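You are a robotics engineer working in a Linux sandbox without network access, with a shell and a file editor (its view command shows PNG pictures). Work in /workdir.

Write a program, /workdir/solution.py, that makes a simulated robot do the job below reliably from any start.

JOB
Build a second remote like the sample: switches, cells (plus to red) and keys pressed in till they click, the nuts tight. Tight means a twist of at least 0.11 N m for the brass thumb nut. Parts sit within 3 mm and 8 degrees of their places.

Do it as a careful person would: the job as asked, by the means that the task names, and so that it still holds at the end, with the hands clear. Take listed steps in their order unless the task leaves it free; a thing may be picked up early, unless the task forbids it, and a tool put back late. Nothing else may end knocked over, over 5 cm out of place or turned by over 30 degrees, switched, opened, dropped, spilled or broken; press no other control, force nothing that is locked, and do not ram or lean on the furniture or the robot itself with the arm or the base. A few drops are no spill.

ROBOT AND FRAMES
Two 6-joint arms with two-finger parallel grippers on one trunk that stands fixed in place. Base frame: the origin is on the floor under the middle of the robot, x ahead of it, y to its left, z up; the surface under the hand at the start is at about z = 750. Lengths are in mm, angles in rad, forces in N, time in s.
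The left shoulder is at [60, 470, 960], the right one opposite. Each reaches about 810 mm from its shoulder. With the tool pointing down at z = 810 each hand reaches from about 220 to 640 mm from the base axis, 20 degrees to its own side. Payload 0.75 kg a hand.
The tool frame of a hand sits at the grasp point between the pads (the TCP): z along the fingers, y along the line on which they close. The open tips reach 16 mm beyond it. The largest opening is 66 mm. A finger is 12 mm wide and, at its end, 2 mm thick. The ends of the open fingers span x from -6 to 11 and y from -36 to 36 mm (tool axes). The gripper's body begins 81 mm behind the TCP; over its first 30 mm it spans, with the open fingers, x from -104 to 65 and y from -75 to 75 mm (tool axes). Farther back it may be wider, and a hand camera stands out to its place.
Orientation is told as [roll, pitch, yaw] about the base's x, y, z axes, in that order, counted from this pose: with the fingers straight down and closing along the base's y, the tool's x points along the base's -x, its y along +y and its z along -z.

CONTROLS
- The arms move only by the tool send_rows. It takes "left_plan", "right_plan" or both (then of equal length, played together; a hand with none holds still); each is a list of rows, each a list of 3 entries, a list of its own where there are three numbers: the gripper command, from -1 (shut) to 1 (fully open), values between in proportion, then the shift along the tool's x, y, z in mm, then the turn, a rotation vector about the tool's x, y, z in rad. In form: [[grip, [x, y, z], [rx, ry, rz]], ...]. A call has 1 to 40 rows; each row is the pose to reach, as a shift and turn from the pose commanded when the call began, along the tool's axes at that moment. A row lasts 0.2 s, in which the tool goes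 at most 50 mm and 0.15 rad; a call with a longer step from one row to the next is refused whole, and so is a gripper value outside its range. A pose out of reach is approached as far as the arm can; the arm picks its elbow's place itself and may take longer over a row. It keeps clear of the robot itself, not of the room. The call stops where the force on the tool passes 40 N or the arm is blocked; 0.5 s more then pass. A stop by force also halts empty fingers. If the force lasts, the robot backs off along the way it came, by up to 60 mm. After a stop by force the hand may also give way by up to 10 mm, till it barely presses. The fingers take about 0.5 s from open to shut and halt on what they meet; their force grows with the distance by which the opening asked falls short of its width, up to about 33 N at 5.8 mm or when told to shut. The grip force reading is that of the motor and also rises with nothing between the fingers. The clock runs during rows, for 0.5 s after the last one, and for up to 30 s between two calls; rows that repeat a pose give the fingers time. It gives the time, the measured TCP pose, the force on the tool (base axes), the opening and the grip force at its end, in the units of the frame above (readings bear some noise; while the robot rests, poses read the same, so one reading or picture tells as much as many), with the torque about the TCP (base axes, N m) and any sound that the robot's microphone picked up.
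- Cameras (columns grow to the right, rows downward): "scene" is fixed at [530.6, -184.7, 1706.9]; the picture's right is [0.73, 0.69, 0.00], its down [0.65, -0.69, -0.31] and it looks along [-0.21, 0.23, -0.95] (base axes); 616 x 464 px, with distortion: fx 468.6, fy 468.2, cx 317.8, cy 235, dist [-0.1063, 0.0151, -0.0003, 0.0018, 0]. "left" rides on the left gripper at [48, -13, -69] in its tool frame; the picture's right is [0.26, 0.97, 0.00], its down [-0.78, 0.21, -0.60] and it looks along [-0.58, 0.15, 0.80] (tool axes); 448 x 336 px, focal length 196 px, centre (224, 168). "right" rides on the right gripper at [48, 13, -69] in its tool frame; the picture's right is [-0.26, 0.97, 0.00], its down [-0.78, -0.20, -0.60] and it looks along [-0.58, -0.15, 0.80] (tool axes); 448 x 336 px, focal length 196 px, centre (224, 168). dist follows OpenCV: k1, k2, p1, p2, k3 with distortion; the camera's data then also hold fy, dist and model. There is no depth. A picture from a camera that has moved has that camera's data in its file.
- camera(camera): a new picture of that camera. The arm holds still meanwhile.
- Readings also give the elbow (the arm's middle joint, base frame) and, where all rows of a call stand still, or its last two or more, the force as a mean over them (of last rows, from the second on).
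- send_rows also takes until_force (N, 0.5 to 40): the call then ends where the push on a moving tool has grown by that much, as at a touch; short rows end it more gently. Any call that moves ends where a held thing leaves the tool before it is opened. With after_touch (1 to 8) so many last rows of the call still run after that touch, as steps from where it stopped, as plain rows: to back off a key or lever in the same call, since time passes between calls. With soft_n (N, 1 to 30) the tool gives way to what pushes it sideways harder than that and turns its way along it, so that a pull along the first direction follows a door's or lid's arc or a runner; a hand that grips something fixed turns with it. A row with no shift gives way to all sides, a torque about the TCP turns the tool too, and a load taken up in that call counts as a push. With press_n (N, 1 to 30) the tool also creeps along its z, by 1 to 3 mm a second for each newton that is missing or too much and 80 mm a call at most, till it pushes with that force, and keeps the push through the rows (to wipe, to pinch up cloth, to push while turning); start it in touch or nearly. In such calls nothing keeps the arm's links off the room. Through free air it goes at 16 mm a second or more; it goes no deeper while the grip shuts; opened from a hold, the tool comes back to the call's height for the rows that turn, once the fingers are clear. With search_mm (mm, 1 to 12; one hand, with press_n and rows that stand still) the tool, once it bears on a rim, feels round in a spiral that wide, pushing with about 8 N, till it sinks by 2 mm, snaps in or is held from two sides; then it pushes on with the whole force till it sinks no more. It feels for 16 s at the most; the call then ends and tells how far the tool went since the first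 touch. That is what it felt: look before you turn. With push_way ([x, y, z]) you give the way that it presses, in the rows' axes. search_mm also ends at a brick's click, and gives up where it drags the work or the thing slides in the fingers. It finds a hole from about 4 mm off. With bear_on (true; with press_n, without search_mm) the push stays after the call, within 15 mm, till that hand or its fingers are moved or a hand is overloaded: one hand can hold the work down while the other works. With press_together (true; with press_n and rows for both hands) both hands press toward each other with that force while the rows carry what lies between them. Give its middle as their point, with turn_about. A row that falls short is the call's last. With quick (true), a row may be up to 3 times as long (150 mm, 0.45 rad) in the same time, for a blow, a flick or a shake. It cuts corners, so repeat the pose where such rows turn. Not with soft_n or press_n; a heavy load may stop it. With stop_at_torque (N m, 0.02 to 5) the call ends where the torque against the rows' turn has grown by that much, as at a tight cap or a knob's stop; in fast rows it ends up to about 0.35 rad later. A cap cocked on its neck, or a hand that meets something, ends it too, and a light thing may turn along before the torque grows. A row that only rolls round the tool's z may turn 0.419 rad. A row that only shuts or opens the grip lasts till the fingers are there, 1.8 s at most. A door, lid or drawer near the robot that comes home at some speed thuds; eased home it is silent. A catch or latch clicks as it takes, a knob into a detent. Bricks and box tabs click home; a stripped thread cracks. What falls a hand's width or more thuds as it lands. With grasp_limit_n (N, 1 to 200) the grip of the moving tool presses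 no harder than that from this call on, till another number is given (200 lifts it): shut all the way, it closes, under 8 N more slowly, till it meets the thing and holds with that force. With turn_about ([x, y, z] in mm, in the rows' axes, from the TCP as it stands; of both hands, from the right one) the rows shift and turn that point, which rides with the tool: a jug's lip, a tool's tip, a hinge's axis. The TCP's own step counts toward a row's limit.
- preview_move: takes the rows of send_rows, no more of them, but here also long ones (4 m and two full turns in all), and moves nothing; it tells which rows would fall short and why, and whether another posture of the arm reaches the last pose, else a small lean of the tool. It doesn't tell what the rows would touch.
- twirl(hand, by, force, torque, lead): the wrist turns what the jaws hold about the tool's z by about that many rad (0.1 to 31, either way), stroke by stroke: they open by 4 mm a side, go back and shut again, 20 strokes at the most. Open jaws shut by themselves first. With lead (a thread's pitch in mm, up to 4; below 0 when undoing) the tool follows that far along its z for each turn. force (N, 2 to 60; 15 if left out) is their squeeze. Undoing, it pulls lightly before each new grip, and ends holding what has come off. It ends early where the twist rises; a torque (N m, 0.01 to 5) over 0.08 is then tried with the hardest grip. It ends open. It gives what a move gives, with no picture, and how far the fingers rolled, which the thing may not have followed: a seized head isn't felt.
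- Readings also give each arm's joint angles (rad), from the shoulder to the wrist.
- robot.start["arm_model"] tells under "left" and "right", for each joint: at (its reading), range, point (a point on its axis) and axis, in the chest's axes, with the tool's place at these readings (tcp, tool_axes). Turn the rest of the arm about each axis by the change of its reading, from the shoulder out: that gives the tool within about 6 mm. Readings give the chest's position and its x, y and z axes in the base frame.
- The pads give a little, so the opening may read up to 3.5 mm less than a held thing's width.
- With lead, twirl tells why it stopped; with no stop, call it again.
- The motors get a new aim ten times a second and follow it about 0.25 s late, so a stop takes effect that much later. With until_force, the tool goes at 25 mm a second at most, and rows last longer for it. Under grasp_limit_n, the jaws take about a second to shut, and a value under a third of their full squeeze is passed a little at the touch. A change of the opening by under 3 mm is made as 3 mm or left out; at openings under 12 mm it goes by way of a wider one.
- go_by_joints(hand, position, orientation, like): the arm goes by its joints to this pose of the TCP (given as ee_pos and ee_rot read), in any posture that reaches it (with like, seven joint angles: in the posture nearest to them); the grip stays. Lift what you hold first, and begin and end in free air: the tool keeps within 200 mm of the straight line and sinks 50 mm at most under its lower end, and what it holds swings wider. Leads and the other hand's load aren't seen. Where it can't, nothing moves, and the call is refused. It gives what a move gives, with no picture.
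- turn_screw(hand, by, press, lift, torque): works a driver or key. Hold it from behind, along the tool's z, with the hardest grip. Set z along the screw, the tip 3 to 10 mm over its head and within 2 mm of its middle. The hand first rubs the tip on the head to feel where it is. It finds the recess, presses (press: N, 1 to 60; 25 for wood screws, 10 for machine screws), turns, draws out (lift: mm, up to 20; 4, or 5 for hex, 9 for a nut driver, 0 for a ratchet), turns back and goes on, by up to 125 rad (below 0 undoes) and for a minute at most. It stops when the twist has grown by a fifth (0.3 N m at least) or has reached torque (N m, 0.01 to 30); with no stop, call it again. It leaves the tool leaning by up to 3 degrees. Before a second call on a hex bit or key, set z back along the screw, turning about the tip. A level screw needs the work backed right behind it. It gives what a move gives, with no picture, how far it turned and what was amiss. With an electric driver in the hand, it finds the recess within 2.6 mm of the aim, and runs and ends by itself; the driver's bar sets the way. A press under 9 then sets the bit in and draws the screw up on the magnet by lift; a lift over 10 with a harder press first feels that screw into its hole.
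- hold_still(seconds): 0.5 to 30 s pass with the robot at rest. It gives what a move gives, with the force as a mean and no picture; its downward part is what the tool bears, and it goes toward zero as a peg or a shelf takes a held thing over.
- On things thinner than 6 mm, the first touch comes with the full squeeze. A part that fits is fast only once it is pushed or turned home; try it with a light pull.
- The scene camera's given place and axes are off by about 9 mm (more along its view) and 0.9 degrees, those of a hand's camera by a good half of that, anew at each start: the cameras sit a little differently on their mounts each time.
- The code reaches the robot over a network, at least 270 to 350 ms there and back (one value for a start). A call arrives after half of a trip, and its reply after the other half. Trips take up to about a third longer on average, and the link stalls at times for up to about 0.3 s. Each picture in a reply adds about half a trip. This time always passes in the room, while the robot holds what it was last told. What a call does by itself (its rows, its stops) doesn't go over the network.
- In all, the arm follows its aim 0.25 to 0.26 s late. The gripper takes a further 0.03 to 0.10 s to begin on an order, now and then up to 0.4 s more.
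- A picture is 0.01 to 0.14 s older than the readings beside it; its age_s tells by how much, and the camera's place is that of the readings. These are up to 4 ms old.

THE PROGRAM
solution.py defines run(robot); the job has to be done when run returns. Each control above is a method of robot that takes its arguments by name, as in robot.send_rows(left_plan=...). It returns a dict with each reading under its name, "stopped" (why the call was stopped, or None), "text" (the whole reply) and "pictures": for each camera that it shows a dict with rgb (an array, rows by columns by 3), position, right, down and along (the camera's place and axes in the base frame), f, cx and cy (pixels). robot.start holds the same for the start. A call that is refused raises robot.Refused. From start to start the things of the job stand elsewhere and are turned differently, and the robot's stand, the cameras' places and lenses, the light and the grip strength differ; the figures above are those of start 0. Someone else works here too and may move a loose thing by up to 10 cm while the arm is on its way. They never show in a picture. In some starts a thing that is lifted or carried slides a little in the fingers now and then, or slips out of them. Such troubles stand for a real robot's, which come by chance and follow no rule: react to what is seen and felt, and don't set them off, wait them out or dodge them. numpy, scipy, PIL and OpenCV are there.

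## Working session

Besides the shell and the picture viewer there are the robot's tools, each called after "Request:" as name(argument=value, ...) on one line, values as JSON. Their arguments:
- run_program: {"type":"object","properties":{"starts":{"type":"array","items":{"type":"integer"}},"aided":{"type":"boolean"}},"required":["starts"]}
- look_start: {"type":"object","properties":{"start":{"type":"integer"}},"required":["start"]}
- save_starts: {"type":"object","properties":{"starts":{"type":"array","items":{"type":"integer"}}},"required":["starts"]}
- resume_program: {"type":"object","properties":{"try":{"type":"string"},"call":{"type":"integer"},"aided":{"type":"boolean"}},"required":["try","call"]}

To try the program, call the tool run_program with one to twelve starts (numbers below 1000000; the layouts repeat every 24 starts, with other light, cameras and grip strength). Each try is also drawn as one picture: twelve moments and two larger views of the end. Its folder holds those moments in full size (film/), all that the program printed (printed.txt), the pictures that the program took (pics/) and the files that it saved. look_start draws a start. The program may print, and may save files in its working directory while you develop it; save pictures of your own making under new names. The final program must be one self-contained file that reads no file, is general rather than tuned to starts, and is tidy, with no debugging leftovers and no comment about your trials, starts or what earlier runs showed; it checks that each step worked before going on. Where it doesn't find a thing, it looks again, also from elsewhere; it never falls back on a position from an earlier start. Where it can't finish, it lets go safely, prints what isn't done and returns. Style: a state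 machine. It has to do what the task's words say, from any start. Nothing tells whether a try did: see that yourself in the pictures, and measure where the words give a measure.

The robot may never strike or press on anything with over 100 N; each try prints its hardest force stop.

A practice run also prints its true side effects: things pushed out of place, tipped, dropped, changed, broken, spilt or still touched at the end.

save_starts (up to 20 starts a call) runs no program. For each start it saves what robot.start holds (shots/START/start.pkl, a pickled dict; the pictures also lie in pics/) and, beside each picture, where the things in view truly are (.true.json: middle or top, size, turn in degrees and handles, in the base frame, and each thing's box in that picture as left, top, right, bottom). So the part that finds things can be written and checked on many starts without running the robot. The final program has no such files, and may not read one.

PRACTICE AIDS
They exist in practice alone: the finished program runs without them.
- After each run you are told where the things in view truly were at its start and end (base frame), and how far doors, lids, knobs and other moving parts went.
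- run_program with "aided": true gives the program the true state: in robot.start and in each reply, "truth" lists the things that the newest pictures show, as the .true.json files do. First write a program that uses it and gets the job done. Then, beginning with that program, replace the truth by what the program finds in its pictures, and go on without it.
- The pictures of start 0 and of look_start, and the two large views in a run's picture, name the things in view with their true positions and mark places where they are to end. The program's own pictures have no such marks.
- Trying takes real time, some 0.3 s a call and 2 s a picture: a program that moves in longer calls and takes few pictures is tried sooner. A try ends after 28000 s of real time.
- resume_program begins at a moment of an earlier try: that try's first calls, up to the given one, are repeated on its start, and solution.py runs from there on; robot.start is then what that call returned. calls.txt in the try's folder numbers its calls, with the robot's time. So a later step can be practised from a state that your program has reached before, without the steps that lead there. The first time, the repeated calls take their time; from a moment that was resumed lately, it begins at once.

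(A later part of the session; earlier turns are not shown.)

```bash
cd /workdir && cat src/50_parts.py src/60_hand.py
```

```text
# ---------------------------------------------------------------------------- the parts' shapes

SIGHTS = unit(box(*[np.arange(-7, 8)] * 3) + 1e-6)


class Shape:
    """A part made of prisms, in its own frame: x runs along it and z is up once it is fitted.

    It keeps points on its edges, each with the edge's direction and the normals of the two faces
    that meet there. Windows are prisms cut out of the first one, marks are (place, normal, layer)
    and rests are the axes that may point up.
    """

    def __init__(self, name, prisms, rests, windows=(), marks=(), spacing=4.):
        self.name, self.marks = name, marks
        self.pieces, edges = [], []
        for index, (profile, axis, low, high) in enumerate([*prisms, *windows]):
            normal, sides = np.eye(3)[axis], np.delete(np.eye(3), axis, 0)
            ring, solid = np.array(profile, float) @ sides, index < len(prisms)
            runs = np.roll(ring, -1, 0) - ring
            faces = unit(np.cross(runs, np.cross(*sides))) * (1 if solid else -1)
            self.pieces += [np.vstack([ring + low * normal, ring + high * normal])] * solid
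            for corner, run, face, last_face in zip(ring, runs, faces, np.roll(faces, 1, 0)):
                lines = [(low, run, -normal), (high, run, normal)] + [(low, (high - low) * normal, last_face)] * solid
                for level, span, other in lines:
                    count = max(1, round(np.linalg.norm(span) / spacing))
                    edges += [np.r_[corner + level * normal + span * (k + .5) / count, unit(np.cross(face, other)),
                                    face, other, index * solid] for k in range(count)]
        edges = np.array(edges, np.float32)
        self.points, self.tangents, self.front, self.back = np.split(edges[:, :12], 4, 1)
        self.piece_of = edges[:, 12]
        self.corners = np.vstack(self.pieces)
        self.radius = np.linalg.norm(self.corners, axis=1).max()
        self.girth = 4 * self.radius / spacing     # about how many points lie on the outline
        self.rests = np.array([Rotation.align_vectors([Z], [up])[0].as_matrix() for up in rests])
        self.bare = np.ones((len(SIGHTS), len(edges)), bool)     # for each line of sight: not backed by another piece
        for index, corners in enumerate(self.pieces if len(prisms) > 1 else []):
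            planes = ConvexHull(corners).equations
            heights, slants = self.points @ planes[:, :3].T + planes[:, 3] - .2, (SIGHTS @ planes[:, :3].T)[:, None] + 1e-9
            enter = np.where(slants < 0, -heights / slants, -np.inf).max(-1)
            leave = np.where(slants > 0, -heights / slants, np.inf).min(-1)
            self.bare &= (enter > leave) | (self.piece_of == index)


def oblong(x, y):
    return [(-x, -y), (x, -y), (x, y), (-x, y)]


def circle(radius):
    return drum(radius, 0, 0, 16)[:16, :2]


SWITCH = Shape("switch", [(oblong(14, 5), 2, -8, 8)], [Z, Y, X, -Z],
               marks=[(np.array([x, 5. * side, 5]), side * Y, "rivet") for x in (-10.5, 10.5) for side in (-1, 1)]
               + [(np.array([0, 0, 9.2]), Z, "button")])
KEY = Shape("key", [([(-25, -3.5), (25, -3.5), (25, 8.4), (21, 8.5), (0, 5), (-21, 8.5), (-25, 8.4)], 1, -8, 8),
                    (oblong(21.3, 5.3), 2, -8.5, -3.5)], [Z, Y, -Z], spacing=5.)
NUT = Shape("nut", [(circle(9.6), 2, -2.3, 7), (circle(6), 2, -7, -2.3)], [Z, Y, -Z], spacing=5.,
            marks=[(7 * up, up, "bore") for up in (Z, -Z)])
CELL = Shape("cell", [(circle(7), 0, -23.8, 23.8)], [Z], spacing=8.)
PLATE = Shape("plate", [(oblong(86, 28), 2, -2.5, 2.5)], [Z], spacing=8.,
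              windows=[(np.add(oblong(6, 22), [x, 0]), 2, -2.5, 2.5) for x in SOCKET_Y])
MARK_SLANTS = {"rivet": .15, "button": -.25, "bore": .4}     # the cosine of the widest angle at which they show
STICK_TOP = 8.5                                 # the plate lies on two sticks
KEY_COLOURS = ("blue", "red", "green", "black")
LAYERS = {"blue": "blue", "red": "red", "green": "green", "black": "dark", "orange": "yellow", "brass": "yellow",
          "pale green": "pale green"}          # in which layer a thing of each colour stands out


def terrain(points):
    """The height of the board or the table under these points."""
    return np.where((np.abs(points[..., :2]) < BOARD - 1).all(-1), 0., TABLE)


def dropped(shape, poses, ground=terrain):
    """The poses, lowered or raised till the shape touches the ground."""
    points = carry(poses, np.vstack([shape.corners, shape.points]))
    return shifted(poses, (ground(points) - points[..., 2]).max(-1)[..., None] * Z)


# ---------------------------------------------------------------------------- matching shapes to pictures

def facing(shape, view, poses):
    """Which edge points are on the outline (+-1, by the face in view), and how clearly on a crease."""
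    eye = ((view.position - poses[:, :3, 3])[:, None] @ poses[:, :3, :3])[:, 0].astype(np.float32)
    front = eye @ shape.front.T - (shape.points * shape.front).sum(1)
    back = eye @ shape.back.T - (shape.points * shape.back).sum(1)
    crease = np.clip(4 * np.minimum(front, back) / np.linalg.norm(eye, axis=1, keepdims=True) - .5, 0, 1)
    bare = shape.bare[np.rint(7 * eye / np.abs(eye).max(1, keepdims=True) + 7).astype(int) @ [225, 15, 1]]
    return ((front > 0).astype(np.float32) - (back > 0)) * bare, crease * bare


def marks_seen(shape, view, poses):
    """For each mark: its places at these poses, whether the camera can see it there, its layer."""
    for place, normal, layer in shape.marks:
        points = carry(poses, [place])[:, 0]
        towards = (unit(view.position - points) * (poses[:, :3, :3] @ normal)).sum(1)
        yield points, towards > MARK_SLANTS[layer], layer


def likeness(shape, layer, view, poses, blur=.8):
    """How well a picture shows the shape at each pose: about 0 for not at all, about 1 for well."""
    local = (inverse(view.pose) @ poses).astype(np.float32)
    x, y, depth = np.moveaxis(local[:, :3, :3] @ shape.points.T + local[:, :3, 3:], 1, 0)
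    run_x, run_y, run_depth = np.moveaxis(local[:, :3, :3] @ shape.tangents.T, 1, 0)
    x, y = x / np.maximum(depth, 1), y / np.maximum(depth, 1)
    run_x, run_y = run_x - x * run_depth, run_y - y * run_depth
    length = np.hypot(run_x, run_y) + 1e-6
    pixels = np.stack([x, y], -1) * np.float32(view.focal) + np.float32(view.centre)
    gradient = view.sample(view.gradient(layer, blur), pixels, cv2.BORDER_CONSTANT)
    across = (gradient[..., 0] * run_y - gradient[..., 1] * run_x) / length
    along = np.abs(gradient[..., 0] * run_x + gradient[..., 1] * run_y) / length
    outline, crease = facing(shape, view, poses)
    step = across * outline
    weight = np.minimum(length, 1) * np.abs(outline)
    total = weight.sum(1)
    if layer == "dark":
        step = np.maximum(step, np.abs(across) * np.where(outline == 0, 1, .3))
        weight += .6 * np.minimum(length, 1) * crease
    step = np.maximum(step - .7 * along, 0)
    score = 1.3 * (weight * step / (step + .2)).sum(1) / (.7 * total + .3 * shape.girth)
    for points, seen, mark in marks_seen(shape, view, poses):
        pixels = view.project(points)
        strength = np.clip(view.sample(view.layer(mark), pixels), 0, 1) * view.shows(pixels)
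        score += seen * (strength - .15) * (.2 if mark == "rivet" else .3)
    return score


def edge_marks(shape, layer, view, pose, reach):
    """Rows of slopes, offset and weight for what a picture shows of the shape near a pose."""
    outline, crease = (flags[0] for flags in facing(shape, view, pose[None]))
    points, tangents = carry(pose, shape.points), shape.tangents @ pose[:3, :3].T
    pixels = view.project(points)
    runs = view.project(points + tangents) - pixels
    crease = (crease > .5) & (layer == "dark")
    use = ((outline != 0) | crease) & view.shows(pixels)
    if layer == "dark":
        use &= view.sample(view.rim(5), pixels) == 0
    normals = (unit(runs)[:, ::-1] * [-1, 1] * np.where(outline == 0, 1, outline)[:, None])[use]
    points, pixels, crease = points[use], pixels[use], crease[use, None]
    at = view.profiles(layer, pixels, normals, reach)
    step = at(-2) - at(2)
    if layer == "dark":
        step = np.maximum(step * ~crease, np.abs(step) * np.where(crease, .7, .3))
    offsets, heights = view.peaks(step, pixels, normals, reach)
    rows = [np.c_[view.slopes(points, normals, pose[:3, 3]), offsets, heights / (heights + .3)][heights > .04]]
    for point, seen, mark in marks_seen(shape, view, pose[None]):
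        if seen[0]:
            points, normals = np.repeat(point, 2, 0), np.eye(2)
            pixels = view.project(points)
            offsets, heights = view.peaks(view.profiles(mark, pixels, normals, reach)(0), pixels, normals, reach)
            weights = np.minimum(heights, 1) * (4 if mark == "rivet" else 1)
            rows.append(np.c_[view.slopes(points, normals, pose[:3, 3]), offsets, weights][heights > .15])
    return np.vstack(rows)


def polish(shape, layer, views, pose, doubt, reaches=(3, 2, 2)):
    """Fits a pose to the edges in the pictures, within its doubt."""
    first = pose
    for reach in reaches:
        rows = np.vstack([edge_marks(shape, layer, view, pose, reach) for view in views])
        step, _ = robust_solve(rows[:, :6], rows[:, 6], .5 * rows[:, 7], doubt, step_between(pose, first),
                               np.geomspace(reach, max(.6, reach / 4), 4))
        pose = stepped(pose, step)
    return pose


def level_doubt(shift, turn):
    return spread([shift, shift, .1], [.002, .002, turn])


def laid_flat(shape, pose):
    """The nearest pose in which the shape lies flat on the board, the table or the plate's sticks."""
    up = pose[2, :3]
    if shape in (NUT, CELL):
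        axis = Z if shape is NUT else X
        rest = np.sign(up @ axis) * axis if abs(up @ axis) > .7 else unit(up - (up @ axis) * axis)
    else:
        rest = np.round(up / np.abs(up).max() * .5001)
    for _ in range(3):
        pose = frame(pose[:3, 3], spin(np.cross(pose[:3, :3] @ rest, Z)) @ pose[:3, :3])
    foot = carry(pose, shape.corners)[:, 2].min()
    level = STICK_TOP if shape is PLATE and foot > STICK_TOP / 2 else terrain(pose[:3, 3])
    return shifted(pose, (level - foot) * Z)


def at_rim(shape, place, margin):
    """Whether the shape could lean on the board's rim from near this place."""
    return abs((np.abs(place[:2]) - BOARD).max()) < shape.radius + margin and shape is not PLATE


def settle_pose(shape, layer, views, pose, anywhere=False):
    """Polishes a pose as lying flat and, where it could lean, freely. Gives the better one and its likeness."""
    fits = []
    if anywhere or at_rim(shape, pose[:3, 3], 0):
        pose = polish(shape, layer, views, pose, spread(2, .12))
        sunk = abs(dropped(shape, pose)[2, 3] - pose[2, 3]) > 2.5 and not anywhere
        fits.append((pose, mean_likeness(shape, layer, views, pose[None])[0] - .06 - .1 * sunk))
    pose = polish(shape, layer, views, laid_flat(shape, pose), level_doubt(2, .1))
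    return max(fits + [(pose, mean_likeness(shape, layer, views, pose[None])[0])], key=lambda fit: fit[1])


def mean_likeness(shape, layer, views, poses, blur=.8):
    return np.mean([likeness(shape, layer, view, poses, blur) for view in views], 0)


def match(shape, layer, views, place, span=9., ground=terrain):
    """The best pose of a shape that lies within a span of a place, and its likeness."""
    chance, anywhere = np.random.default_rng(0), ground is not terrain
    turns = spin(np.arange(0, 2 * np.pi, min(.3, 5 / shape.radius))[:, None] * Z)
    spots = np.r_[place[:2], 0] + box(*[np.arange(-span, span + 1, max(3, span / 4))] * 2, [0])
    groups = [dropped(shape, frame(spots[:, None], turns @ rest).reshape(-1, 4, 4), ground) for rest in shape.rests]
    if shape is PLATE:
        groups.append(shifted(groups[0], STICK_TOP * Z))
    if anywhere or at_rim(shape, place, span):
        count = 4000
        spots = np.r_[place[:2], 0] + chance.uniform(-span, span, (count, 3))
        groups.append(dropped(shape, frame(spots, Rotation.random(count, chance).as_matrix()), ground))
    seeds = []
    for poses in groups:
        scores = mean_likeness(shape, layer, views[:4], poses, 1.6)
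        for _ in range(3 if poses is not groups[-1] else 12):
            seeds.append(poses[np.argmax(scores)])
            alike = (poses[:, :3, :3] * seeds[-1][:3, :3]).sum((1, 2)) > 2.6
            scores[alike & (np.linalg.norm(poses[:, :3, 3] - seeds[-1][:3, 3], axis=1) < 5)] = -1
    poses = np.array(seeds)
    for size, blur in ((1.6, 1.6), (1.1, 1.6), (.8, .8), (.5, .8)):
        steps = chance.normal(0, size, (len(poses), 50, 6)) * (np.arange(50) > 0)[:, None]
        tries = frame(poses[:, None, :3, 3] + steps[..., :3],
                      spin(steps[..., 3:] * 1.4 / shape.radius) @ poses[:, None, :3, :3])
        scores = mean_likeness(shape, layer, views, tries.reshape(-1, 4, 4), blur).reshape(len(poses), -1)
        poses = tries[np.arange(len(poses)), scores.argmax(1)]
    fits = [settle_pose(shape, layer, views, pose, anywhere) for pose in poses[np.argsort(-scores.max(1))[:4]]]
    best = max(fits, key=lambda fit: fit[1])[0]
    rolls = [best @ frame(axes=spin(X * np.pi / 2 * k)) for k in (1, 2, 3)] if shape in (SWITCH, KEY, NUT) else []
    fits += [settle_pose(shape, layer, views, pose, anywhere) for pose in rolls]
    return max(fits, key=lambda fit: fit[1])


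def views_of(views, place, radius, most=6):
    """The nearest pictures that show all round a place, from spots that differ."""
    ring = place + drum(radius, 0, 0, 8)[:8]
    chosen = []
    for view in sorted(views, key=lambda view: np.linalg.norm(view.position - place)):
        way = view.position - place
        if (np.linalg.norm(way) < 330 and way[2] > .5 * np.linalg.norm(way) and len(chosen) < most
                and view.shows(view.project(ring)).mean() > .7
                and all(np.linalg.norm(view.position - other.position) > 15 for other in chosen)):
            chosen.append(view)
    return chosen


def fit_held(shape, layer, view, tool, held, doubt):
    """How a part lies in the fingers, given to about doubt mm, allowing for its having slid between them."""
    to_board = np.kron(np.eye(2), tool[:3, :3])
    kept = polish(shape, layer, [view], tool @ held,
                  doubt ** 2 * to_board @ spread([1, .45, .7], [.014, .017, .017]) @ to_board.T)
    steps = np.insert(box(np.arange(-9, 9.1, 1.5), np.arange(-4, 8.1, 2), np.arange(-.45, .46, .09)), [1, 2, 3], 0, 1)
    poses = tool @ frame(held[:3, 3] + steps[:, :3], spin(steps[:, 3:]) @ held[:3, :3])
    scores = likeness(shape, layer, view, poses, 1.6) - np.abs(steps) @ [.01, 0, .015, 0, .2, 0]
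    slid = polish(shape, layer, [view], poses[scores.argmax()],
                  to_board @ spread([1.5, .3, 1.5], [.01, .06, .02]) @ to_board.T, (4, 3, 2))
    gain = np.diff(likeness(shape, layer, view, np.array([kept, slid])))[0]
    return inverse(tool) @ (slid if gain > .15 else kept)


def plus_first(views, pose, before):
    """A cell's pose with its x axis toward the plus end."""
    along = pose[:3, 0] * np.sign(pose[:3, 0] @ before[:3, 0])
    across = unit(np.cross(Z, along))
    return frame(pose[:3, 3], np.c_[along, across, np.cross(along, across)])


# ---------------------------------------------------------------------------- room to move

HAND_BODY = np.vstack([box(np.linspace(-104, 65, 9), np.linspace(-75, 75, 8), [-81]), box((36, 60), (-20, 0, 20), [-62]),
                       box((-25, 0, 28), (-55, -30, 30, 55), [-48])])
FINGER_POINTS = np.array([(-1.2 - .35 * back + share * (12 + .53 * back), side * (.1 * back + outer * (2.2 + .31 * back)),
                           16 - back) for side in (-1, 1) for back in (0, 4, 9, 15, 22, 30, 40, 52)
                          for share in (0, .33, .67, 1) for outer in (0, 1)])
FINGER_SPREAD = np.repeat([-Y / 2, Y / 2], len(FINGER_POINTS) // 2, 0)
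CLUTTER = 35.                                   # the height allowed for whatever lies well off the board
# The robot keeps these balls of the hand (middle, radius) off its stand and off the arm's foot.
HAND_BALLS = np.array([(-99, 0, -114, 41), (2, 41, -84, 55), (2, -41, -84, 55), (64, 0, -79, 24), (2, 36, -44, 51),
                       (2, -36, -44, 51), (2, 36, 2, 33), (2, -36, 2, 33), (0, 0, -165, 60)], float)
STAND_EDGE, STAND_TOP, FOOT_RADIUS = 166., 830., 84.


class Relief:
    """The height of the table and of all that stands on it, in cells of 1 mm."""
    CORNER = np.array([-330, -640])

    def __init__(self, pieces):
        cells = np.moveaxis(np.indices(-2 * self.CORNER), 0, -1) + self.CORNER
        self.height = terrain(cells).astype(np.float32)
        self.height[(cells[..., 0] > BOARD[0] + 55) | (np.abs(cells[..., 1]) > BOARD[1] + 55)] = CLUTTER
        self.height[cells[..., 0] < -BOARD[0] - 55] = TABLE
        for corners in sorted(pieces, key=lambda corners: corners[:, 2].max()):
            hull = cv2.convexHull(np.int32(8 * (corners[:, :2] - self.CORNER))[:, ::-1].copy())
            cv2.fillConvexPoly(self.height, hull, float(corners[:, 2].max()), shift=3)
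        self.widened = {}

    def under(self, points):
        return points[..., 2] - self.gaps(points, 0)

    def gaps(self, points, margin):
        """How high the points are over everything within a margin of them."""
        if margin not in self.widened:
            disc = cv2.getStructuringElement(cv2.MORPH_ELLIPSE, (2 * margin + 1, 2 * margin + 1))
            self.widened[margin] = cv2.dilate(self.height, disc)
        cells = np.clip(np.rint(points[..., :2]).astype(int) - self.CORNER, 0, -2 * self.CORNER - 1)
        return points[..., 2] - self.widened[margin][cells[..., 0], cells[..., 1]]

    def room(self, tools, opening, margin=1):
        """By how much the hand could sink from these poses before it is too near to something."""
        fingers = FINGER_POINTS + np.multiply.outer(opening, FINGER_SPREAD)
        return np.minimum(self.gaps(carry(tools, fingers), margin).min(-1) - 1,
                          self.gaps(carry(tools, HAND_BODY), 11 + margin).min(-1) - 7)


# ---------------------------------------------------------------------------- a hand with its camera

def tool_axes(yaw, lean):
    """Pointing down, with the camera's side raised by the lean and the whole turned by the yaw."""
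    return spin(np.multiply.outer(yaw, Z)) @ spin(np.multiply.outer(lean, Y)) @ POINT_DOWN


class Hand(Arm):
    """An arm that knows from its camera's pictures where it is on the board."""
    LEVEL_VIEW = .64                            # the lean at which the camera looks straight down
    PARKED = np.array([0, -.1, 1.55, 0, 1.7, 0])

    def __init__(self, robot, name):
        super().__init__(robot, name)
        self.read_mount = inverse(chain(self.side, self.joints)[2]) @ picture_pose(robot.start["pictures"][name])

    def leeway(self, tools):
        """How much nearer the hand may come to the robot's stand and to its own arm's foot."""
        x, y, z = np.moveaxis(carry(self.calibration.board @ tools, HAND_BALLS[:, :3]), -1, 0)
        stand = np.hypot(np.maximum(x - STAND_EDGE, 0), np.maximum(z - STAND_TOP, 0))
        foot = np.hypot(x - shoulder(self.side)[0], y - shoulder(self.side)[1]) - FOOT_RADIUS
        return (np.minimum(stand, foot) - HAND_BALLS[:, 3]).min(-1)

    def strain(self, tools):
        """A cost for coming near the joints' limits or the robot; infinite if out of reach."""
        joints = self.calibration.rough_joints(tools)
        spare = np.minimum(np.minimum(joints - JOINT_LOW, JOINT_HIGH - joints).min(-1), self.leeway(tools) / 60)
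        return np.where(spare > 0, np.maximum(.8 - 4 * spare, 0) + .02 * np.abs(joints[..., 5]), np.inf)

    def reaches(self, tools):
        return np.isfinite(self.strain(tools))

    def upright(self, place, roll):
        """The tool pose that points straight down at a place, with the wrist at this angle."""
        joints = self.calibration.joints(frame(place, tool_axes(-.8 * self.side, 0)))
        return self.calibration.tool(np.r_[joints[:5], self.side * roll])

    def elbow_bend(self, places):
        """The elbow's angle with the tool pointing straight down at these places."""
        return self.calibration.rough_joints(frame(places, POINT_DOWN))[..., 2] + self.calibration.state[6]

    def travel(self, goal, relief, grip=None, headroom=18.):
        """Goes to a pose by turning the joints evenly, rising over what is in the way."""
        start = self.tool
        tools = np.array([self.calibration.tool(joints)
                          for joints in np.linspace(self.joints, self.calibration.joints(goal), 40)])
        room = relief.room(tools, max(self.grip, grip or 0), 10)
        if len(self.load):
            room = np.minimum(room, relief.gaps(carry(tools, self.load), 10).min(-1))
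        level = (tools[:, 2, 3] + headroom - room)[room < headroom].max(initial=-np.inf)
        tools[:, 2, 3] = np.maximum(tools[:, 2, 3], level)
        tools[1:-1, :3, 3] += np.outer(np.maximum(10 - self.leeway(tools[1:-1]), 0), [1.3, 0, .7])
        steps = np.array([step_between(*pair) for pair in zip(tools, tools[1:])])
        progress = np.cumsum(np.maximum(np.linalg.norm(steps[:, :3], axis=1) / 40,
                                        np.linalg.norm(steps[:, 3:], axis=1) / .12))
        path = [self.calibration.joints(tool) for tool in tools[1:][np.diff(np.ceil(progress), append=1e9) > 0]]
        if level > start[2, 3] + 2:
            rise = self.line(start, tools[0], 25)
            path = rise + rise[-1:] + path
        if level > goal[2, 3] + 2:
            path += path[-1:] + self.line(tools[-1], goal, 20)
        self.follow(path, grip)

    def snap(self):
        reply = self.robot.camera(camera=self.name)
        picture = reply["pictures"][self.name]
        self.heard += str(reply.get("heard", ""))
        self.joints = joints_at(self.side, picture_pose(picture) @ inverse(self.read_mount))
        return picture, self.joints, self.grip if not len(self.load) else self.opening

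    def blinkered(self, picture, pose, opening):
        """A view in which what the fingers hide is marked."""
        view = View(picture, self.mount)
        for piece, side in itertools.product(FINGER, (-1, 1)):
            view.cover(on_finger(piece, side, opening))
        view.pose = pose
        return view

    def place(self, shot, case=None, firsts=(np.zeros(6),)):
        """Turns a picture into a view with a true pose, and learns from it about the arm and the case."""
        picture, joints, opening = shot
        tool, doubt = self.calibration.expect(joints)
        view = self.blinkered(picture, tool @ self.mount, opening)
        free = view.free.copy()
        if len(self.load):
            view.cover(carry(tool, self.load), 6)
        balance(view)
        step, covariance, agreeing = max((place_camera(view, self.mount, tool, doubt, case, first) for first in firsts),
                                         key=lambda fit: sum(fit[2]))
        view.board_marks, view.case_marks = agreeing
        if case and label_share([view], level_stepped(case.pose, step[6:]), 200) < .25:
            case.lost = True
            return self.place(shot)
        if sum(agreeing) >= 40:
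            self.calibration.learn(step[:6], covariance[:6, :6])
        if view.case_marks >= 25:
            case.pose, case.doubt = level_stepped(case.pose, step[6:]), covariance[6:, 6:]
            case.unsettle(.6)
        view.pose, view.free = self.calibration.tool(joints) @ self.mount, free
        balance(view)
        return view

    def look(self, case=None):
        return self.place(self.snap(), case)

    def camera_at(self, places, axes):
        """The tool poses that put the camera at these places."""
        return frame(places - axes @ self.mount[:3, 3], axes)

    def effort(self, tools):
        """A measure of how far the joints have to turn to these poses; infinite if out of reach."""
        turns = np.abs(self.calibration.rough_joints(tools) - self.joints) * [2, 2, 2, 1, 1, .6]
        return np.where(self.reaches(tools), turns.max(-1), np.inf)

    def sees(self, tools, points):
        """For each tool pose, which of the points the camera shows clear of the open fingers."""
        view = self.blinkered(self.robot.start["pictures"][self.name], np.eye(4), WIDEST)
        view.free = cv2.erode(view.free, np.ones((25, 25)), borderValue=0)
        return view.shows(view.project(carry(inverse(tools @ self.mount), points)))

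    def vantage(self, place, relief, taken=(), distance=125., axis=np.zeros(3)):
        """A pose that shows a place from near by, from another side than the views taken and along an axis."""
        axes = tool_axes(*box(np.arange(-3, 3.1, .25), (-.75, -.5, -.25, 0, .25), [0]).T[:2])
        ways = axes @ self.mount[:3, :3] @ unit(np.array([0, -.42, 1]))
        tools = self.camera_at(place - distance * ways, axes)
        tools = shifted(tools, np.maximum(12 - relief.room(tools, WIDEST, 10), 0)[:, None] * -ways / -ways[:, 2:])
        apart = [np.linalg.norm(ways - unit(place - view.position), axis=1) for view in taken]
        cost = (.4 * self.effort(tools) - 3 * np.min([np.full(len(ways), .7)] + apart, 0)
                + np.linalg.norm((tools @ self.mount)[:, :3, 3] - place, axis=1) / 50
                + 4 * np.maximum(ways[:, 2] + .75, 0) - 5 * np.minimum(np.abs(ways @ axis), .7))
        if not np.isfinite(cost.min()):
            raise Setback(f"the {self.name} hand cannot get a view of the place")
        return tools[cost.argmin()]

    def calibrate(self, board, relief):
        """Finds the camera's place on the hand and the hand's place over its own end of the board."""
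        self.calibration = Calibration(self.side, board, [15, 25, 3, .025])
        shots = []
        for along, opening in ((345, 66), (290, 50), (220, 36), (160, 66), (110, 24)):
            leans = np.tile(self.LEVEL_VIEW - np.arange(4) * .1, 2)
            yaws = np.repeat([0, np.pi], 4) - .21 * self.side
            tools = self.camera_at(np.c_[-50 * np.cos(yaws), np.full(8, along * self.side), np.full(8, 205)],
                                   tool_axes(yaws, leans))
            effort = self.effort(tools) - 20 * leans
            if np.isfinite(effort.min()):
                self.travel(tools[effort.argmin()], relief, opening, 40)
                shots.append(self.snap())
        self.mount = fit_mount(self.mount, [(View(picture, self.mount), opening) for picture, _, opening in shots])
        firsts = np.pad(box(np.arange(-50, 51, 20), np.arange(-50, 51, 20), [0]), ((0, 0), (0, 3)))
        views = [self.place(shots[0], None, firsts)] + [self.place(shot) for shot in shots[1:]]
        if np.median([view.board_marks for view in views]) < 80:
            raise Setback(f"the {self.name} camera does not show the board's grid")

    def park(self, relief):
        """Draws back to its own side, out of the other arm's way."""
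        self.travel(self.calibration.tool(self.PARKED), relief, headroom=40)


def survey_plan(hands, spots, wanted, height, chance):
    """For each hand, tool poses from which every spot is seen that many times."""
    low, high = spots.min(0) - 20, spots.max(0) + 20
    places = np.c_[chance.uniform(low[:2], high[:2], (2500, 2)), np.full(2500, height)]
    axes = tool_axes(chance.uniform(-np.pi, np.pi, 2500), chance.uniform(-.1, .6, 2500))
    options = [(hand, tools[hand.reaches(tools)]) for hand in hands for tools in [hand.camera_at(places, axes)]]
    owners = np.concatenate([[hand.name] * len(tools) for hand, tools in options])
    tools = np.concatenate([tools for _, tools in options])
    cameras = np.concatenate([(tools @ hand.mount)[:, :3, 3] for hand, tools in options])
    seen = np.concatenate([hand.sees(tools, spots) for hand, tools in options])
    seen &= np.linalg.norm(cameras[:, None] - spots, axis=-1) < 1.28 * height
    need, chosen = np.full(len(spots), float(wanted)), []
    while (gain := seen @ np.maximum(need, 0) ** 2).max() > .012 * len(spots):
        chosen.append(gain.argmax())
        need -= seen[chosen[-1]]
        seen[np.linalg.norm(cameras - cameras[chosen[-1]], axis=1) < 30] = False
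    return {hand: tools[chosen][owners[chosen] == hand.name] for hand in hands}
```

```bash
cd /workdir && cat src/70_plan.py src/75_bench.py
```

```text
# ---------------------------------------------------------------------------- planning grips

class Grips:
    """The ways to hold a shape: tool poses in its frame, in families that go round a closing axis.

    Each way is (closing axis, width, middle of the faces, their half sizes, cost), and each depth is
    (how far the tips go beyond that middle, as a share of the half size, cost). The likes are the
    turns that leave the shape looking the same.
    """
    ANGLES = np.arange(72) * np.pi / 36

    def __init__(self, axis, order, ways, depths=((.2, 0.), (-.15, .15), (-.45, .6)), play=9.):
        self.play = play                        # how much wider than the part the fingers open, given room
        self.likes = frame(axes=spin(np.outer(np.arange(order) * 2 * np.pi / order, axis)))
        tools, widths, costs = [], [], []
        for (closing, width, middle, half, cost), (depth, extra) in itertools.product(ways, depths):
            first = np.roll(np.abs(closing), 1)
            along = np.outer(np.cos(self.ANGLES), first) + np.outer(np.sin(self.ANGLES), np.cross(closing, first))
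            axes = np.stack([np.cross(closing, along), np.tile(closing, (72, 1)), along], -1)
            tips = middle + depth * along / np.abs(along / half).max(1, keepdims=True)
            tools.append(frame(tips - axes @ TIP, axes))
            widths += [width] * 72
            costs += [cost + extra] * 72
        self.tools, self.widths, self.costs = np.concatenate(tools), np.array(widths, float), np.array(costs)

    def rate(self, hands, relief, poses, play, margin, lean_cost):
        """For each hand, pose and grip: its cost, and the like in which it is cheapest."""
        turned = poses[:, None] @ self.likes
        down = -turned[:, :, 2, :3] @ self.tools[:, :3, 2].T
        level = np.abs(turned[:, :, 2, :3] @ self.tools[:, :3, 1].T)
        pose, like, grip = np.nonzero((down > .62) & (level < .75))
        costs = np.full((len(hands),) + down.shape, np.inf, np.float32)
        for first in range(0, len(pose), 4000):
            index = pose[first:first + 4000], like[first:first + 4000], grip[first:first + 4000]
            tools = turned[index[:2]] @ self.tools[index[2]]
            room = relief.room(tools, np.minimum(self.widths[index[2]] + play, WIDEST), margin)
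            cost = np.where(room > 0, lean_cost * (1 - down[index]) + level[index], np.inf)
            for number, hand in enumerate(hands):
                costs[(number,) + index] = cost + hand.strain(tools)
        return costs.min(2), costs.argmin(2)


GRIPS = {
    SWITCH: Grips(Z, 2, [(Y, 10, (0, 0, 0), (14, 5, 8), 0.), (X, 28, (0, 0, 0), (14, 5, 8), .25)]
                  + [(side * Z, 16, (9.5, 0, 0), (3, 5, 8), 2.5) for side in (-1, 1)]),
    KEY: Grips(Z, 2, [(Y, 16, (0, 0, 1), (25, 8, 4.5), 0.), (X, 50, (0, 0, 2.5), (25, 8, 6), .25)]
               + [(side * Z, 15, (0, 0, -1.2), (5, 5, 8), 1.5) for side in (-1, 1)]),
    NUT: Grips(Z, 24, [(Y, 19.5, (0, 0, 2.5), (6, 10, 4.5), 0.)]),
    CELL: Grips(X, 12, [(Y, 14, (0, 0, 0), (6, 7, 7), 0.)], ((.4, 0.), (.25, .3)), 5.),
    PLATE: Grips(Z, 2, [(Y, 56, (0, 0, -1.5), (6, 28, 5), 0.)]),
}
TIGHT_PLAY = 4.5
STEEPEST_FIT = .89                              # the cosine of the tool's greatest lean at a seat


def rest_poses(shape, relief):
    """Poses at free spots of the board in which a part may be put down, to be taken anew."""
    spots = box(np.arange(-80, 81, 10), np.arange(-390, 391, 10), [0])
    free = [relief.gaps(spots, int(shape.radius) + margin) > -.5 for margin in (6, 14, 24)]
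    liking = np.where(free[0], np.sum(free, 0) - np.abs(spots[:, :2]) @ [.002, .001], 0)
    chosen = []
    while liking.max() > 0 and len(chosen) < 12:
        chosen.append(spots[liking.argmax()])
        liking[np.linalg.norm(spots - chosen[-1], axis=1) < 55] = 0
    turns = spin(np.arange(16)[:, None] * np.pi / 8 * Z)
    axes = turns[:1 if shape is NUT else 16 if shape is CELL else 8]
    if shape in (SWITCH, KEY):
        axes = np.concatenate([axes, turns @ shape.rests[1]])
    if shape is NUT:
        axes = np.concatenate([axes, turns @ shape.rests[1]])
    return dropped(shape, frame(np.reshape(chosen, (-1, 1, 3)), axes).reshape(-1, 4, 4))


class Plan:
    """The next move of a part: which hand takes it how, and in which pose it lets go of it.

    The seat is the number of the seat that this move reaches, or None if the part is put down on the way.
    """

    def __init__(self, hand, grip, width, play, goal, seat):
        self.hand, self.grip, self.width, self.play = hand, grip, width, play
        self.goal, self.seat = goal, seat


def plan_move(shape, pose, seats, hands, relief):
    """The first move of the cheapest way to bring a part to one of the seats, or None if there is no way."""
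    grips = GRIPS[shape]
    wide, wide_like = grips.rate(hands, relief, pose[None], grips.play, 2, 2.)
    tight, tight_like = grips.rate(hands, relief, pose[None], TIGHT_PLAY, 1, 2.)
    taking = np.minimum(wide, tight + .8)[:, 0] + grips.costs
    fitting, seat_like = grips.rate(hands, relief, seats, TIGHT_PLAY, 0, 12.)
    fitting[..., np.abs(grips.tools[:, 2, 2]) < STEEPEST_FIT] = np.inf
    onward = seating = fitting.min(1)
    if (taking + seating).min() > 1.6 and len(rests := rest_poses(shape, relief)):
        resting, rest_like = grips.rate(hands, relief, rests, grips.play, 3, 2.)
        families = resting.reshape(len(hands), len(rests), -1, 72)
        drops = np.arange(-4, 5) if shape in (SWITCH, KEY, NUT) else np.zeros(1, int)
        putting = np.array([np.roll(families, -drop, -1).reshape(resting.shape) + .04 * drop ** 2 for drop in drops])
        for _ in range(3):
            worth = (resting + grips.costs + onward[:, None]).min((0, 2))
            staging = putting.min(0) + worth[:, None] + 1.2
            onward = np.minimum(seating, staging.min(1))
    total = taking + onward
    if not np.isfinite(total.min()):
        return None
    hand, grip = np.unravel_index(total.argmin(), total.shape)
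    is_wide = wide[hand, 0, grip] <= tight[hand, 0, grip] + .8
    held = grips.likes[(wide_like if is_wide else tight_like)[hand, 0, grip]] @ grips.tools[grip]
    seat = fitting[hand, :, grip].argmin() if onward[hand, grip] == seating[hand, grip] else None
    if seat is not None:
        goal = seats[seat] @ grips.likes[seat_like[hand, seat, grip]] @ grips.tools[grip] @ inverse(held)
    else:
        rest = staging[hand, :, grip].argmin()
        near = grip - grip % 72 + (grip + drops[putting[:, hand, rest, grip].argmin()]) % 72
        goal = dropped(shape, rests[rest] @ grips.likes[rest_like[hand, rest, near]] @ grips.tools[near] @ inverse(held))
    return Plan(hands[hand], held, grips.widths[grip], grips.play if is_wide else TIGHT_PLAY, goal, seat)


def plan_rest(shape, held, hand, opening, relief):
    """The pose in which to put down a part that lies like this in the hand, or None if there is no room."""
    poses = (rest_poses(shape, relief)[:, None] @ GRIPS[shape].likes).reshape(-1, 4, 4)
    tools = poses @ inverse(held)
    poses, tools = poses[tools[:, 2, 2] < -.6], tools[tools[:, 2, 2] < -.6]
    cost = (hand.strain(tools) + 2 * tools[:, 2, 2] + .3 * np.minimum(hand.effort(tools), 9)
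            + np.maximum(-relief.room(tools, opening, 3), 0))
    return poses[cost.argmin()] if np.isfinite(cost.min(initial=np.inf)) else None


def plan_drag(plate, goal, hands, relief):
    """The hand and the grip with which to draw the case by its plate, till the plate is at the goal."""
    grips = GRIPS[PLATE]
    costs, likes = grips.rate(hands, relief, plate[None], grips.play, 1, 6.)
    held = grips.likes[likes[:, 0]] @ grips.tools
    costs = costs[:, 0] + grips.costs + [hand.strain(goal @ tools) for hand, tools in zip(hands, held)]
    if not np.isfinite(costs.min()):
        raise Setback("no hand can draw the case along")
    hand, grip = np.unravel_index(costs.argmin(), costs.shape)
    return hands[hand], held[hand, grip]


def squeezed(found, planned):
    """How a part lies in the fingers once they have shut: centred on them and square to them."""
    held = frame(found[:3, 3], spin(spin_of(found[:3, :3] @ planned[:3, :3].T)[1] * Y) @ planned[:3, :3])
    held[1, 3] = planned[1, 3]
    return held


def nearest_like(shape, pose):
    likes = GRIPS[shape].likes
    return likes[(likes[:, :3, :3] * pose[:3, :3]).sum((1, 2)).argmax()]


# ---------------------------------------------------------------------------- what stands on the bench

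def place_at(x, y, z, turn=0.):
    return frame([x, y, z], spin(turn * Z))


SWITCH_SEATS = [place_at(x, y, CASE_FLOOR + 8) for y in SOCKET_Y for x in SOCKET_X]
CELL_SEATS = [place_at(HOLDER_X, y + .9, CASE_FLOOR + 7.6, -np.pi / 2) for y in HOLDER_Y]
PLATE_SEAT = place_at(PLATE_X, 0, POST_TOP + 2.5, np.pi / 2)
KEY_SEATS = [place_at(PLATE_X, y, POST_TOP + 9) for y in SOCKET_Y]
NUT_SEATS = [place_at(PLATE_X, y, POST_TOP + 12.3) for y in POST_Y]
CASE_PIECES = ([box((-55, 55), (-92, 92), [CASE_FLOOR])] + CASE_WALLS
               + [box((x - 16, x + 16), (y - 7, y + 7), [SOCKET_RIM]) for x in SOCKET_X for y in SOCKET_Y]
               + [corners * [1.8, 1, 1] - [.8 * HOLDER_X, 0, 0] for corners, _ in CASE_LABELS]
               + [drum(radius, 0, top) + [PLATE_X, y, 0] for y in POST_Y for radius, top in ((6.5, POST_TOP), (4, STUD_TOP))])
SAMPLE_PIECES = [box((-57, 57), (-94, 94), [26]), box((-14, 46), (-90, 90), [50])]
# What a part lies on or between at first, in its own frame.
RESTS = {PLATE: [box((x - 5, x + 5), (-35, 35), [-2.5]) for x in (-33, 33)],
         CELL: [box((-16, 16), (y - 2, y + 2), [-3.1]) for y in (-9.2, 9.2)]}
BENCH_SPOTS = box(np.linspace(-135, 140, 12), np.linspace(-445, 420, 36), [0])


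class Part:
    def __init__(self, shape, colour, pose):
        self.shape, self.colour, self.pose = shape, colour, pose
        self.layer = LAYERS[colour]
        self.seat = None                        # its pose in the case, once it is fitted
        self.setbacks = self.misses = 0

    @property
    def place(self):
        return self.pose[:3, 3]

    @property
    def corners(self):
        return carry(self.pose, self.shape.corners)

    def likeness(self, views):
        return mean_likeness(self.shape, self.layer, views, self.pose[None])[0]


def remoteness(points):
    """A handicap for what lies well off the board, among things that are no part of the job."""
    return np.clip((np.abs(points[..., :2] - [10, 0]) - BOARD - 30).max(-1) / 50, 0, .45)


class Mosaic:
    """The bench from straight above, pieced together from views; it keeps track of what is accounted for."""
    CELL, LOW, HIGH = 2., np.array([-150, -560]), np.array([220, 560])

    def __init__(self, views, ground):
        cells = np.moveaxis(np.mgrid[self.LOW[0]:self.HIGH[0]:self.CELL, self.LOW[1]:self.HIGH[1]:self.CELL], 0, -1)
        self.points = np.dstack([cells, blurred(np.float32(ground(np.dstack([cells, cells[..., 0]]))), 4) + 6])
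        at_end = np.abs(np.abs(cells[..., 1]) - BOARD[1]) < 14
        stack = []
        for view in views:
            pixels = view.project(self.points)
            seen = view.shows(pixels) & (np.linalg.norm(self.points - view.position, axis=-1) < 290)
            seen = cv2.erode(np.uint8(seen), np.ones((5, 5))) > 0
            across, along = np.abs(np.gradient(blurred(view.sample(view.layer("shade"), pixels), .5)))
            edges = np.minimum(np.where(at_end, across * (np.abs(cells[..., 0]) < BOARD[0] - 10), along), .16) * seen
            spots = cv2.dilate(np.clip(np.maximum(view.layer("rivet"), view.layer("button")), 0, 1), np.ones((11, 11)))
            detail = blurred(np.float32(edges), 2.6) / .07 + view.sample(spots, pixels)
            stack.append(np.where(seen[..., None], np.dstack([view.sample(view.rgb / view.white, pixels), detail]), 99))
        stack = np.sort(np.float32(stack), 0)
        count = (stack[..., :1] < 99).sum(0, keepdims=True)
        middle = sum(np.take_along_axis(stack, index // 2, 0)[0] for index in (np.maximum(count - 1, 0), count)) / 2
        self.seen = count[0, ..., 0] > 0
        self.colours, self.detail = middle[..., :3], middle[..., 3]
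        self.open = np.uint8(self.seen)

    def close(self, corners, margin):
        """Takes the ground under a convex piece for accounted for."""
        hull = cv2.convexHull(np.int32((corners[:, :2] - self.LOW) / self.CELL + .5)[:, ::-1].copy())
        cv2.fillConvexPoly(self.open, hull, 0)
        cv2.polylines(self.open, [hull], True, 0, int(2 * margin / self.CELL + 1))

    def mask(self, colour):
        return np.float32(is_colour(self.colours, colour) & (self.open > 0))

    def oblong(self, half):
        """The pose of the best pale green oblong of this size, or None."""
        pattern = oblong_pattern(np.array(half), self.CELL)
        size = int(np.hypot(*pattern.shape)) | 1
        evidence = self.mask("pale green") + .6 * sum(self.mask(colour) for colour in KEY_COLOURS[:3] + ("orange",))
        best = .3 * pattern[pattern > 0].sum(), None
        for turn in range(0, 180, 2):
            warp = cv2.getRotationMatrix2D((np.array(pattern.shape[::-1]) - 1) / 2, turn, 1)
            warp[:, 2] += (size - np.array(pattern.shape[::-1])) / 2
            turned = cv2.warpAffine(pattern, warp, (size, size))
            _, score, _, (column, row) = cv2.minMaxLoc(cv2.filter2D(evidence, -1, turned, borderType=cv2.BORDER_CONSTANT))
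            if score > best[0]:
                best = score, place_at(*self.points[row, column, :2], 0, np.radians(turn))
        return best[1]

    def blob(self, colour):
        """The middle of the best patch of this colour, or None."""
        evidence = self.mask(colour)
        if colour == "black":
            evidence *= np.minimum(self.detail + terrain(self.points) / -TABLE * .5, 1.5) / 1.2
        _, height, _, (column, row) = cv2.minMaxLoc(blurred(evidence, 3) * self.open * (1 - remoteness(self.points)))
        return self.points[row, column] if height > .3 else None


def fit_case(views, pose):
    """Fits a case to the views, either way round; None if its labels do not show."""
    fits = []
    for turn in (0, np.pi):
        fitted = pose @ place_at(0, 0, 0, turn)
        for margin in (6, 4, 2, 2):
            rows = np.vstack([case_marks(view, fitted, fitted[:3, 3], margin) for view in views])[:, 6:]
            step, _ = robust_solve(rows[:, :3], rows[:, 3], rows[:, 4], np.diag([25, 25, .01]), np.zeros(3), (3, 2, 1))
            fitted = level_stepped(fitted, step)
        fits.append(fitted)
    return next((Case(pose) for pose in fits if label_share(views, pose) > .68), None)


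def key_order(views, case):
    """The colours of the keys on a case, and how well they show."""
    tops = [carry(case.pose @ seat, box(np.arange(-18, 19, 4), (-3, 0, 3), [6])) for seat in KEY_SEATS]
    shares = [{colour: colour_share(views_of(views, top.mean(0), 10) or views, top, colour) for colour in KEY_COLOURS}
              for top in tops]
    return max(((order, np.mean([share[colour] for share, colour in zip(shares, order)]))
                for order in itertools.permutations(KEY_COLOURS)), key=lambda fit: fit[1])


class Bench:
    """What is known of the case, the sample and the parts."""

    def __init__(self):
        self.case = self.sample = self.order = None
        self.parts, self.clutter = [], []

    def pieces(self):
        """The pieces of the case and of what is fitted to it."""
        fitted = [part for part in self.parts if part.seat is not None]
        for part in fitted:
            part.pose = self.case.pose @ part.seat
        return [carry(self.case.pose, piece) for piece in CASE_PIECES if self.case] + [part.corners for part in fitted]

    def relief(self, without=None):
        if not (self.case and self.sample):
            return Relief([box((-150, 150), (-460, 460), [62])])
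        return Relief(self.pieces() + self.clutter + [carry(self.sample.pose, piece) for piece in SAMPLE_PIECES]
                      + [part.corners for part in self.parts if part.seat is None and part is not without])

    def match(self, shape, colour, views, place, span):
        """The part of this kind that best fits the views near a place, and its likeness."""
        on_case = (np.abs(carry(inverse(self.case.pose), [place])[0, :2]) < CASE_BASE.max(0)[:2] + 5).all()
        ground = Relief(self.pieces()).under if on_case else terrain
        pose, score = match(shape, LAYERS[colour], views, place, span, ground)
        return Part(shape, colour, pose), score

    def find_cases(self, views):
        """Finds the case and the sample anew, unless the views agree with where they were."""
        known = [case for case in (self.case, self.sample)
                 if case and not case.lost and not label_share(views, case.pose) < .6]
        mosaic = Mosaic(views, terrain)
        for case in known:
            mosaic.close(carry(case.pose, CASE_BASE), 2)
        for _ in range(4):
            if len(known) == 2 or (pose := mosaic.oblong(CASE_BASE.max(0)[:2])) is None:
                break
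            mosaic.close(carry(pose, CASE_BASE), 2)
            if found := fit_case(views, pose):
                order, share = key_order(views, found)
                if self.case in known or (self.sample not in known and share > .4):
                    self.sample, self.order = found, self.order or order
                else:
                    self.case = found
                known.append(found)
        if self.case not in known or self.sample not in known:
            raise Setback("the case and the sample are not both in sight")

    def take_stock(self, views, kinds, at_work):
        """Finds the case, the sample and the loose parts of these kinds (shape, colour) that the views show."""
        self.find_cases(views)
        mosaic = Mosaic(views, Relief(self.pieces()).under)
        mosaic.close(carry(self.sample.pose, CASE_BASE), 12)
        for part in list(self.parts):
            near = views_of(views, part.place, 15)
            if part.seat is None and part is not at_work and len(near) > 1 and part.likeness(near) < .3:
                self.parts.remove(part)
            else:
                mosaic.close(part.corners, 4)
        loose = [(part.shape, part.colour) for part in self.parts if part.seat is None]
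        missing = Counter(kinds) - Counter(loose)
        for colour in sorted({colour for _, colour in missing}, key=lambda colour: (colour == "black", colour)):
            finds = sorted(self.candidates(views, mosaic, colour, {shape for shape, of in kinds if of == colour}),
                           key=lambda find: -find[1])
            for part, score in finds:
                if missing[part.shape, colour] > 0 and score > .45:
                    missing[part.shape, colour] -= 1
                    if part.shape is CELL:
                        part.pose = plus_first(views, part.pose, CELL_SEATS[0])
                    self.parts.append(part)
                    self.clutter += [carry(laid_flat(part.shape, part.pose), rest) for rest in RESTS.get(part.shape, [])]

    def candidates(self, views, mosaic, colour, shapes):
        if colour == "pale green":
            opened = mosaic.open.copy()
            mosaic.close(carry(self.case.pose, CASE_BASE), 2)
            pose, mosaic.open = mosaic.oblong(PLATE.corners.max(0)[:2]), opened
            if pose is not None and (near := views_of(views, pose[:3, 3], 60)):
                yield self.match(PLATE, colour, near, pose[:3, 3], 3)
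            return
        for _ in range(14):
            if (place := mosaic.blob(colour)) is None:
                return
            mosaic.close(place + drum(5, 0, 0), 3)
            if near := views_of(views, place, 15):
                part, score = max((self.match(shape, colour, near, place, min(shape.radius / 2, 12)) for shape in shapes),
                                  key=lambda find: find[1])
                score -= remoteness(part.place)
                known = min((np.linalg.norm(part.place - other.place) for other in self.parts), default=99) < 8
                if score > .45 and not known:
                    mosaic.close(part.corners, 5)
                    yield part, score
```

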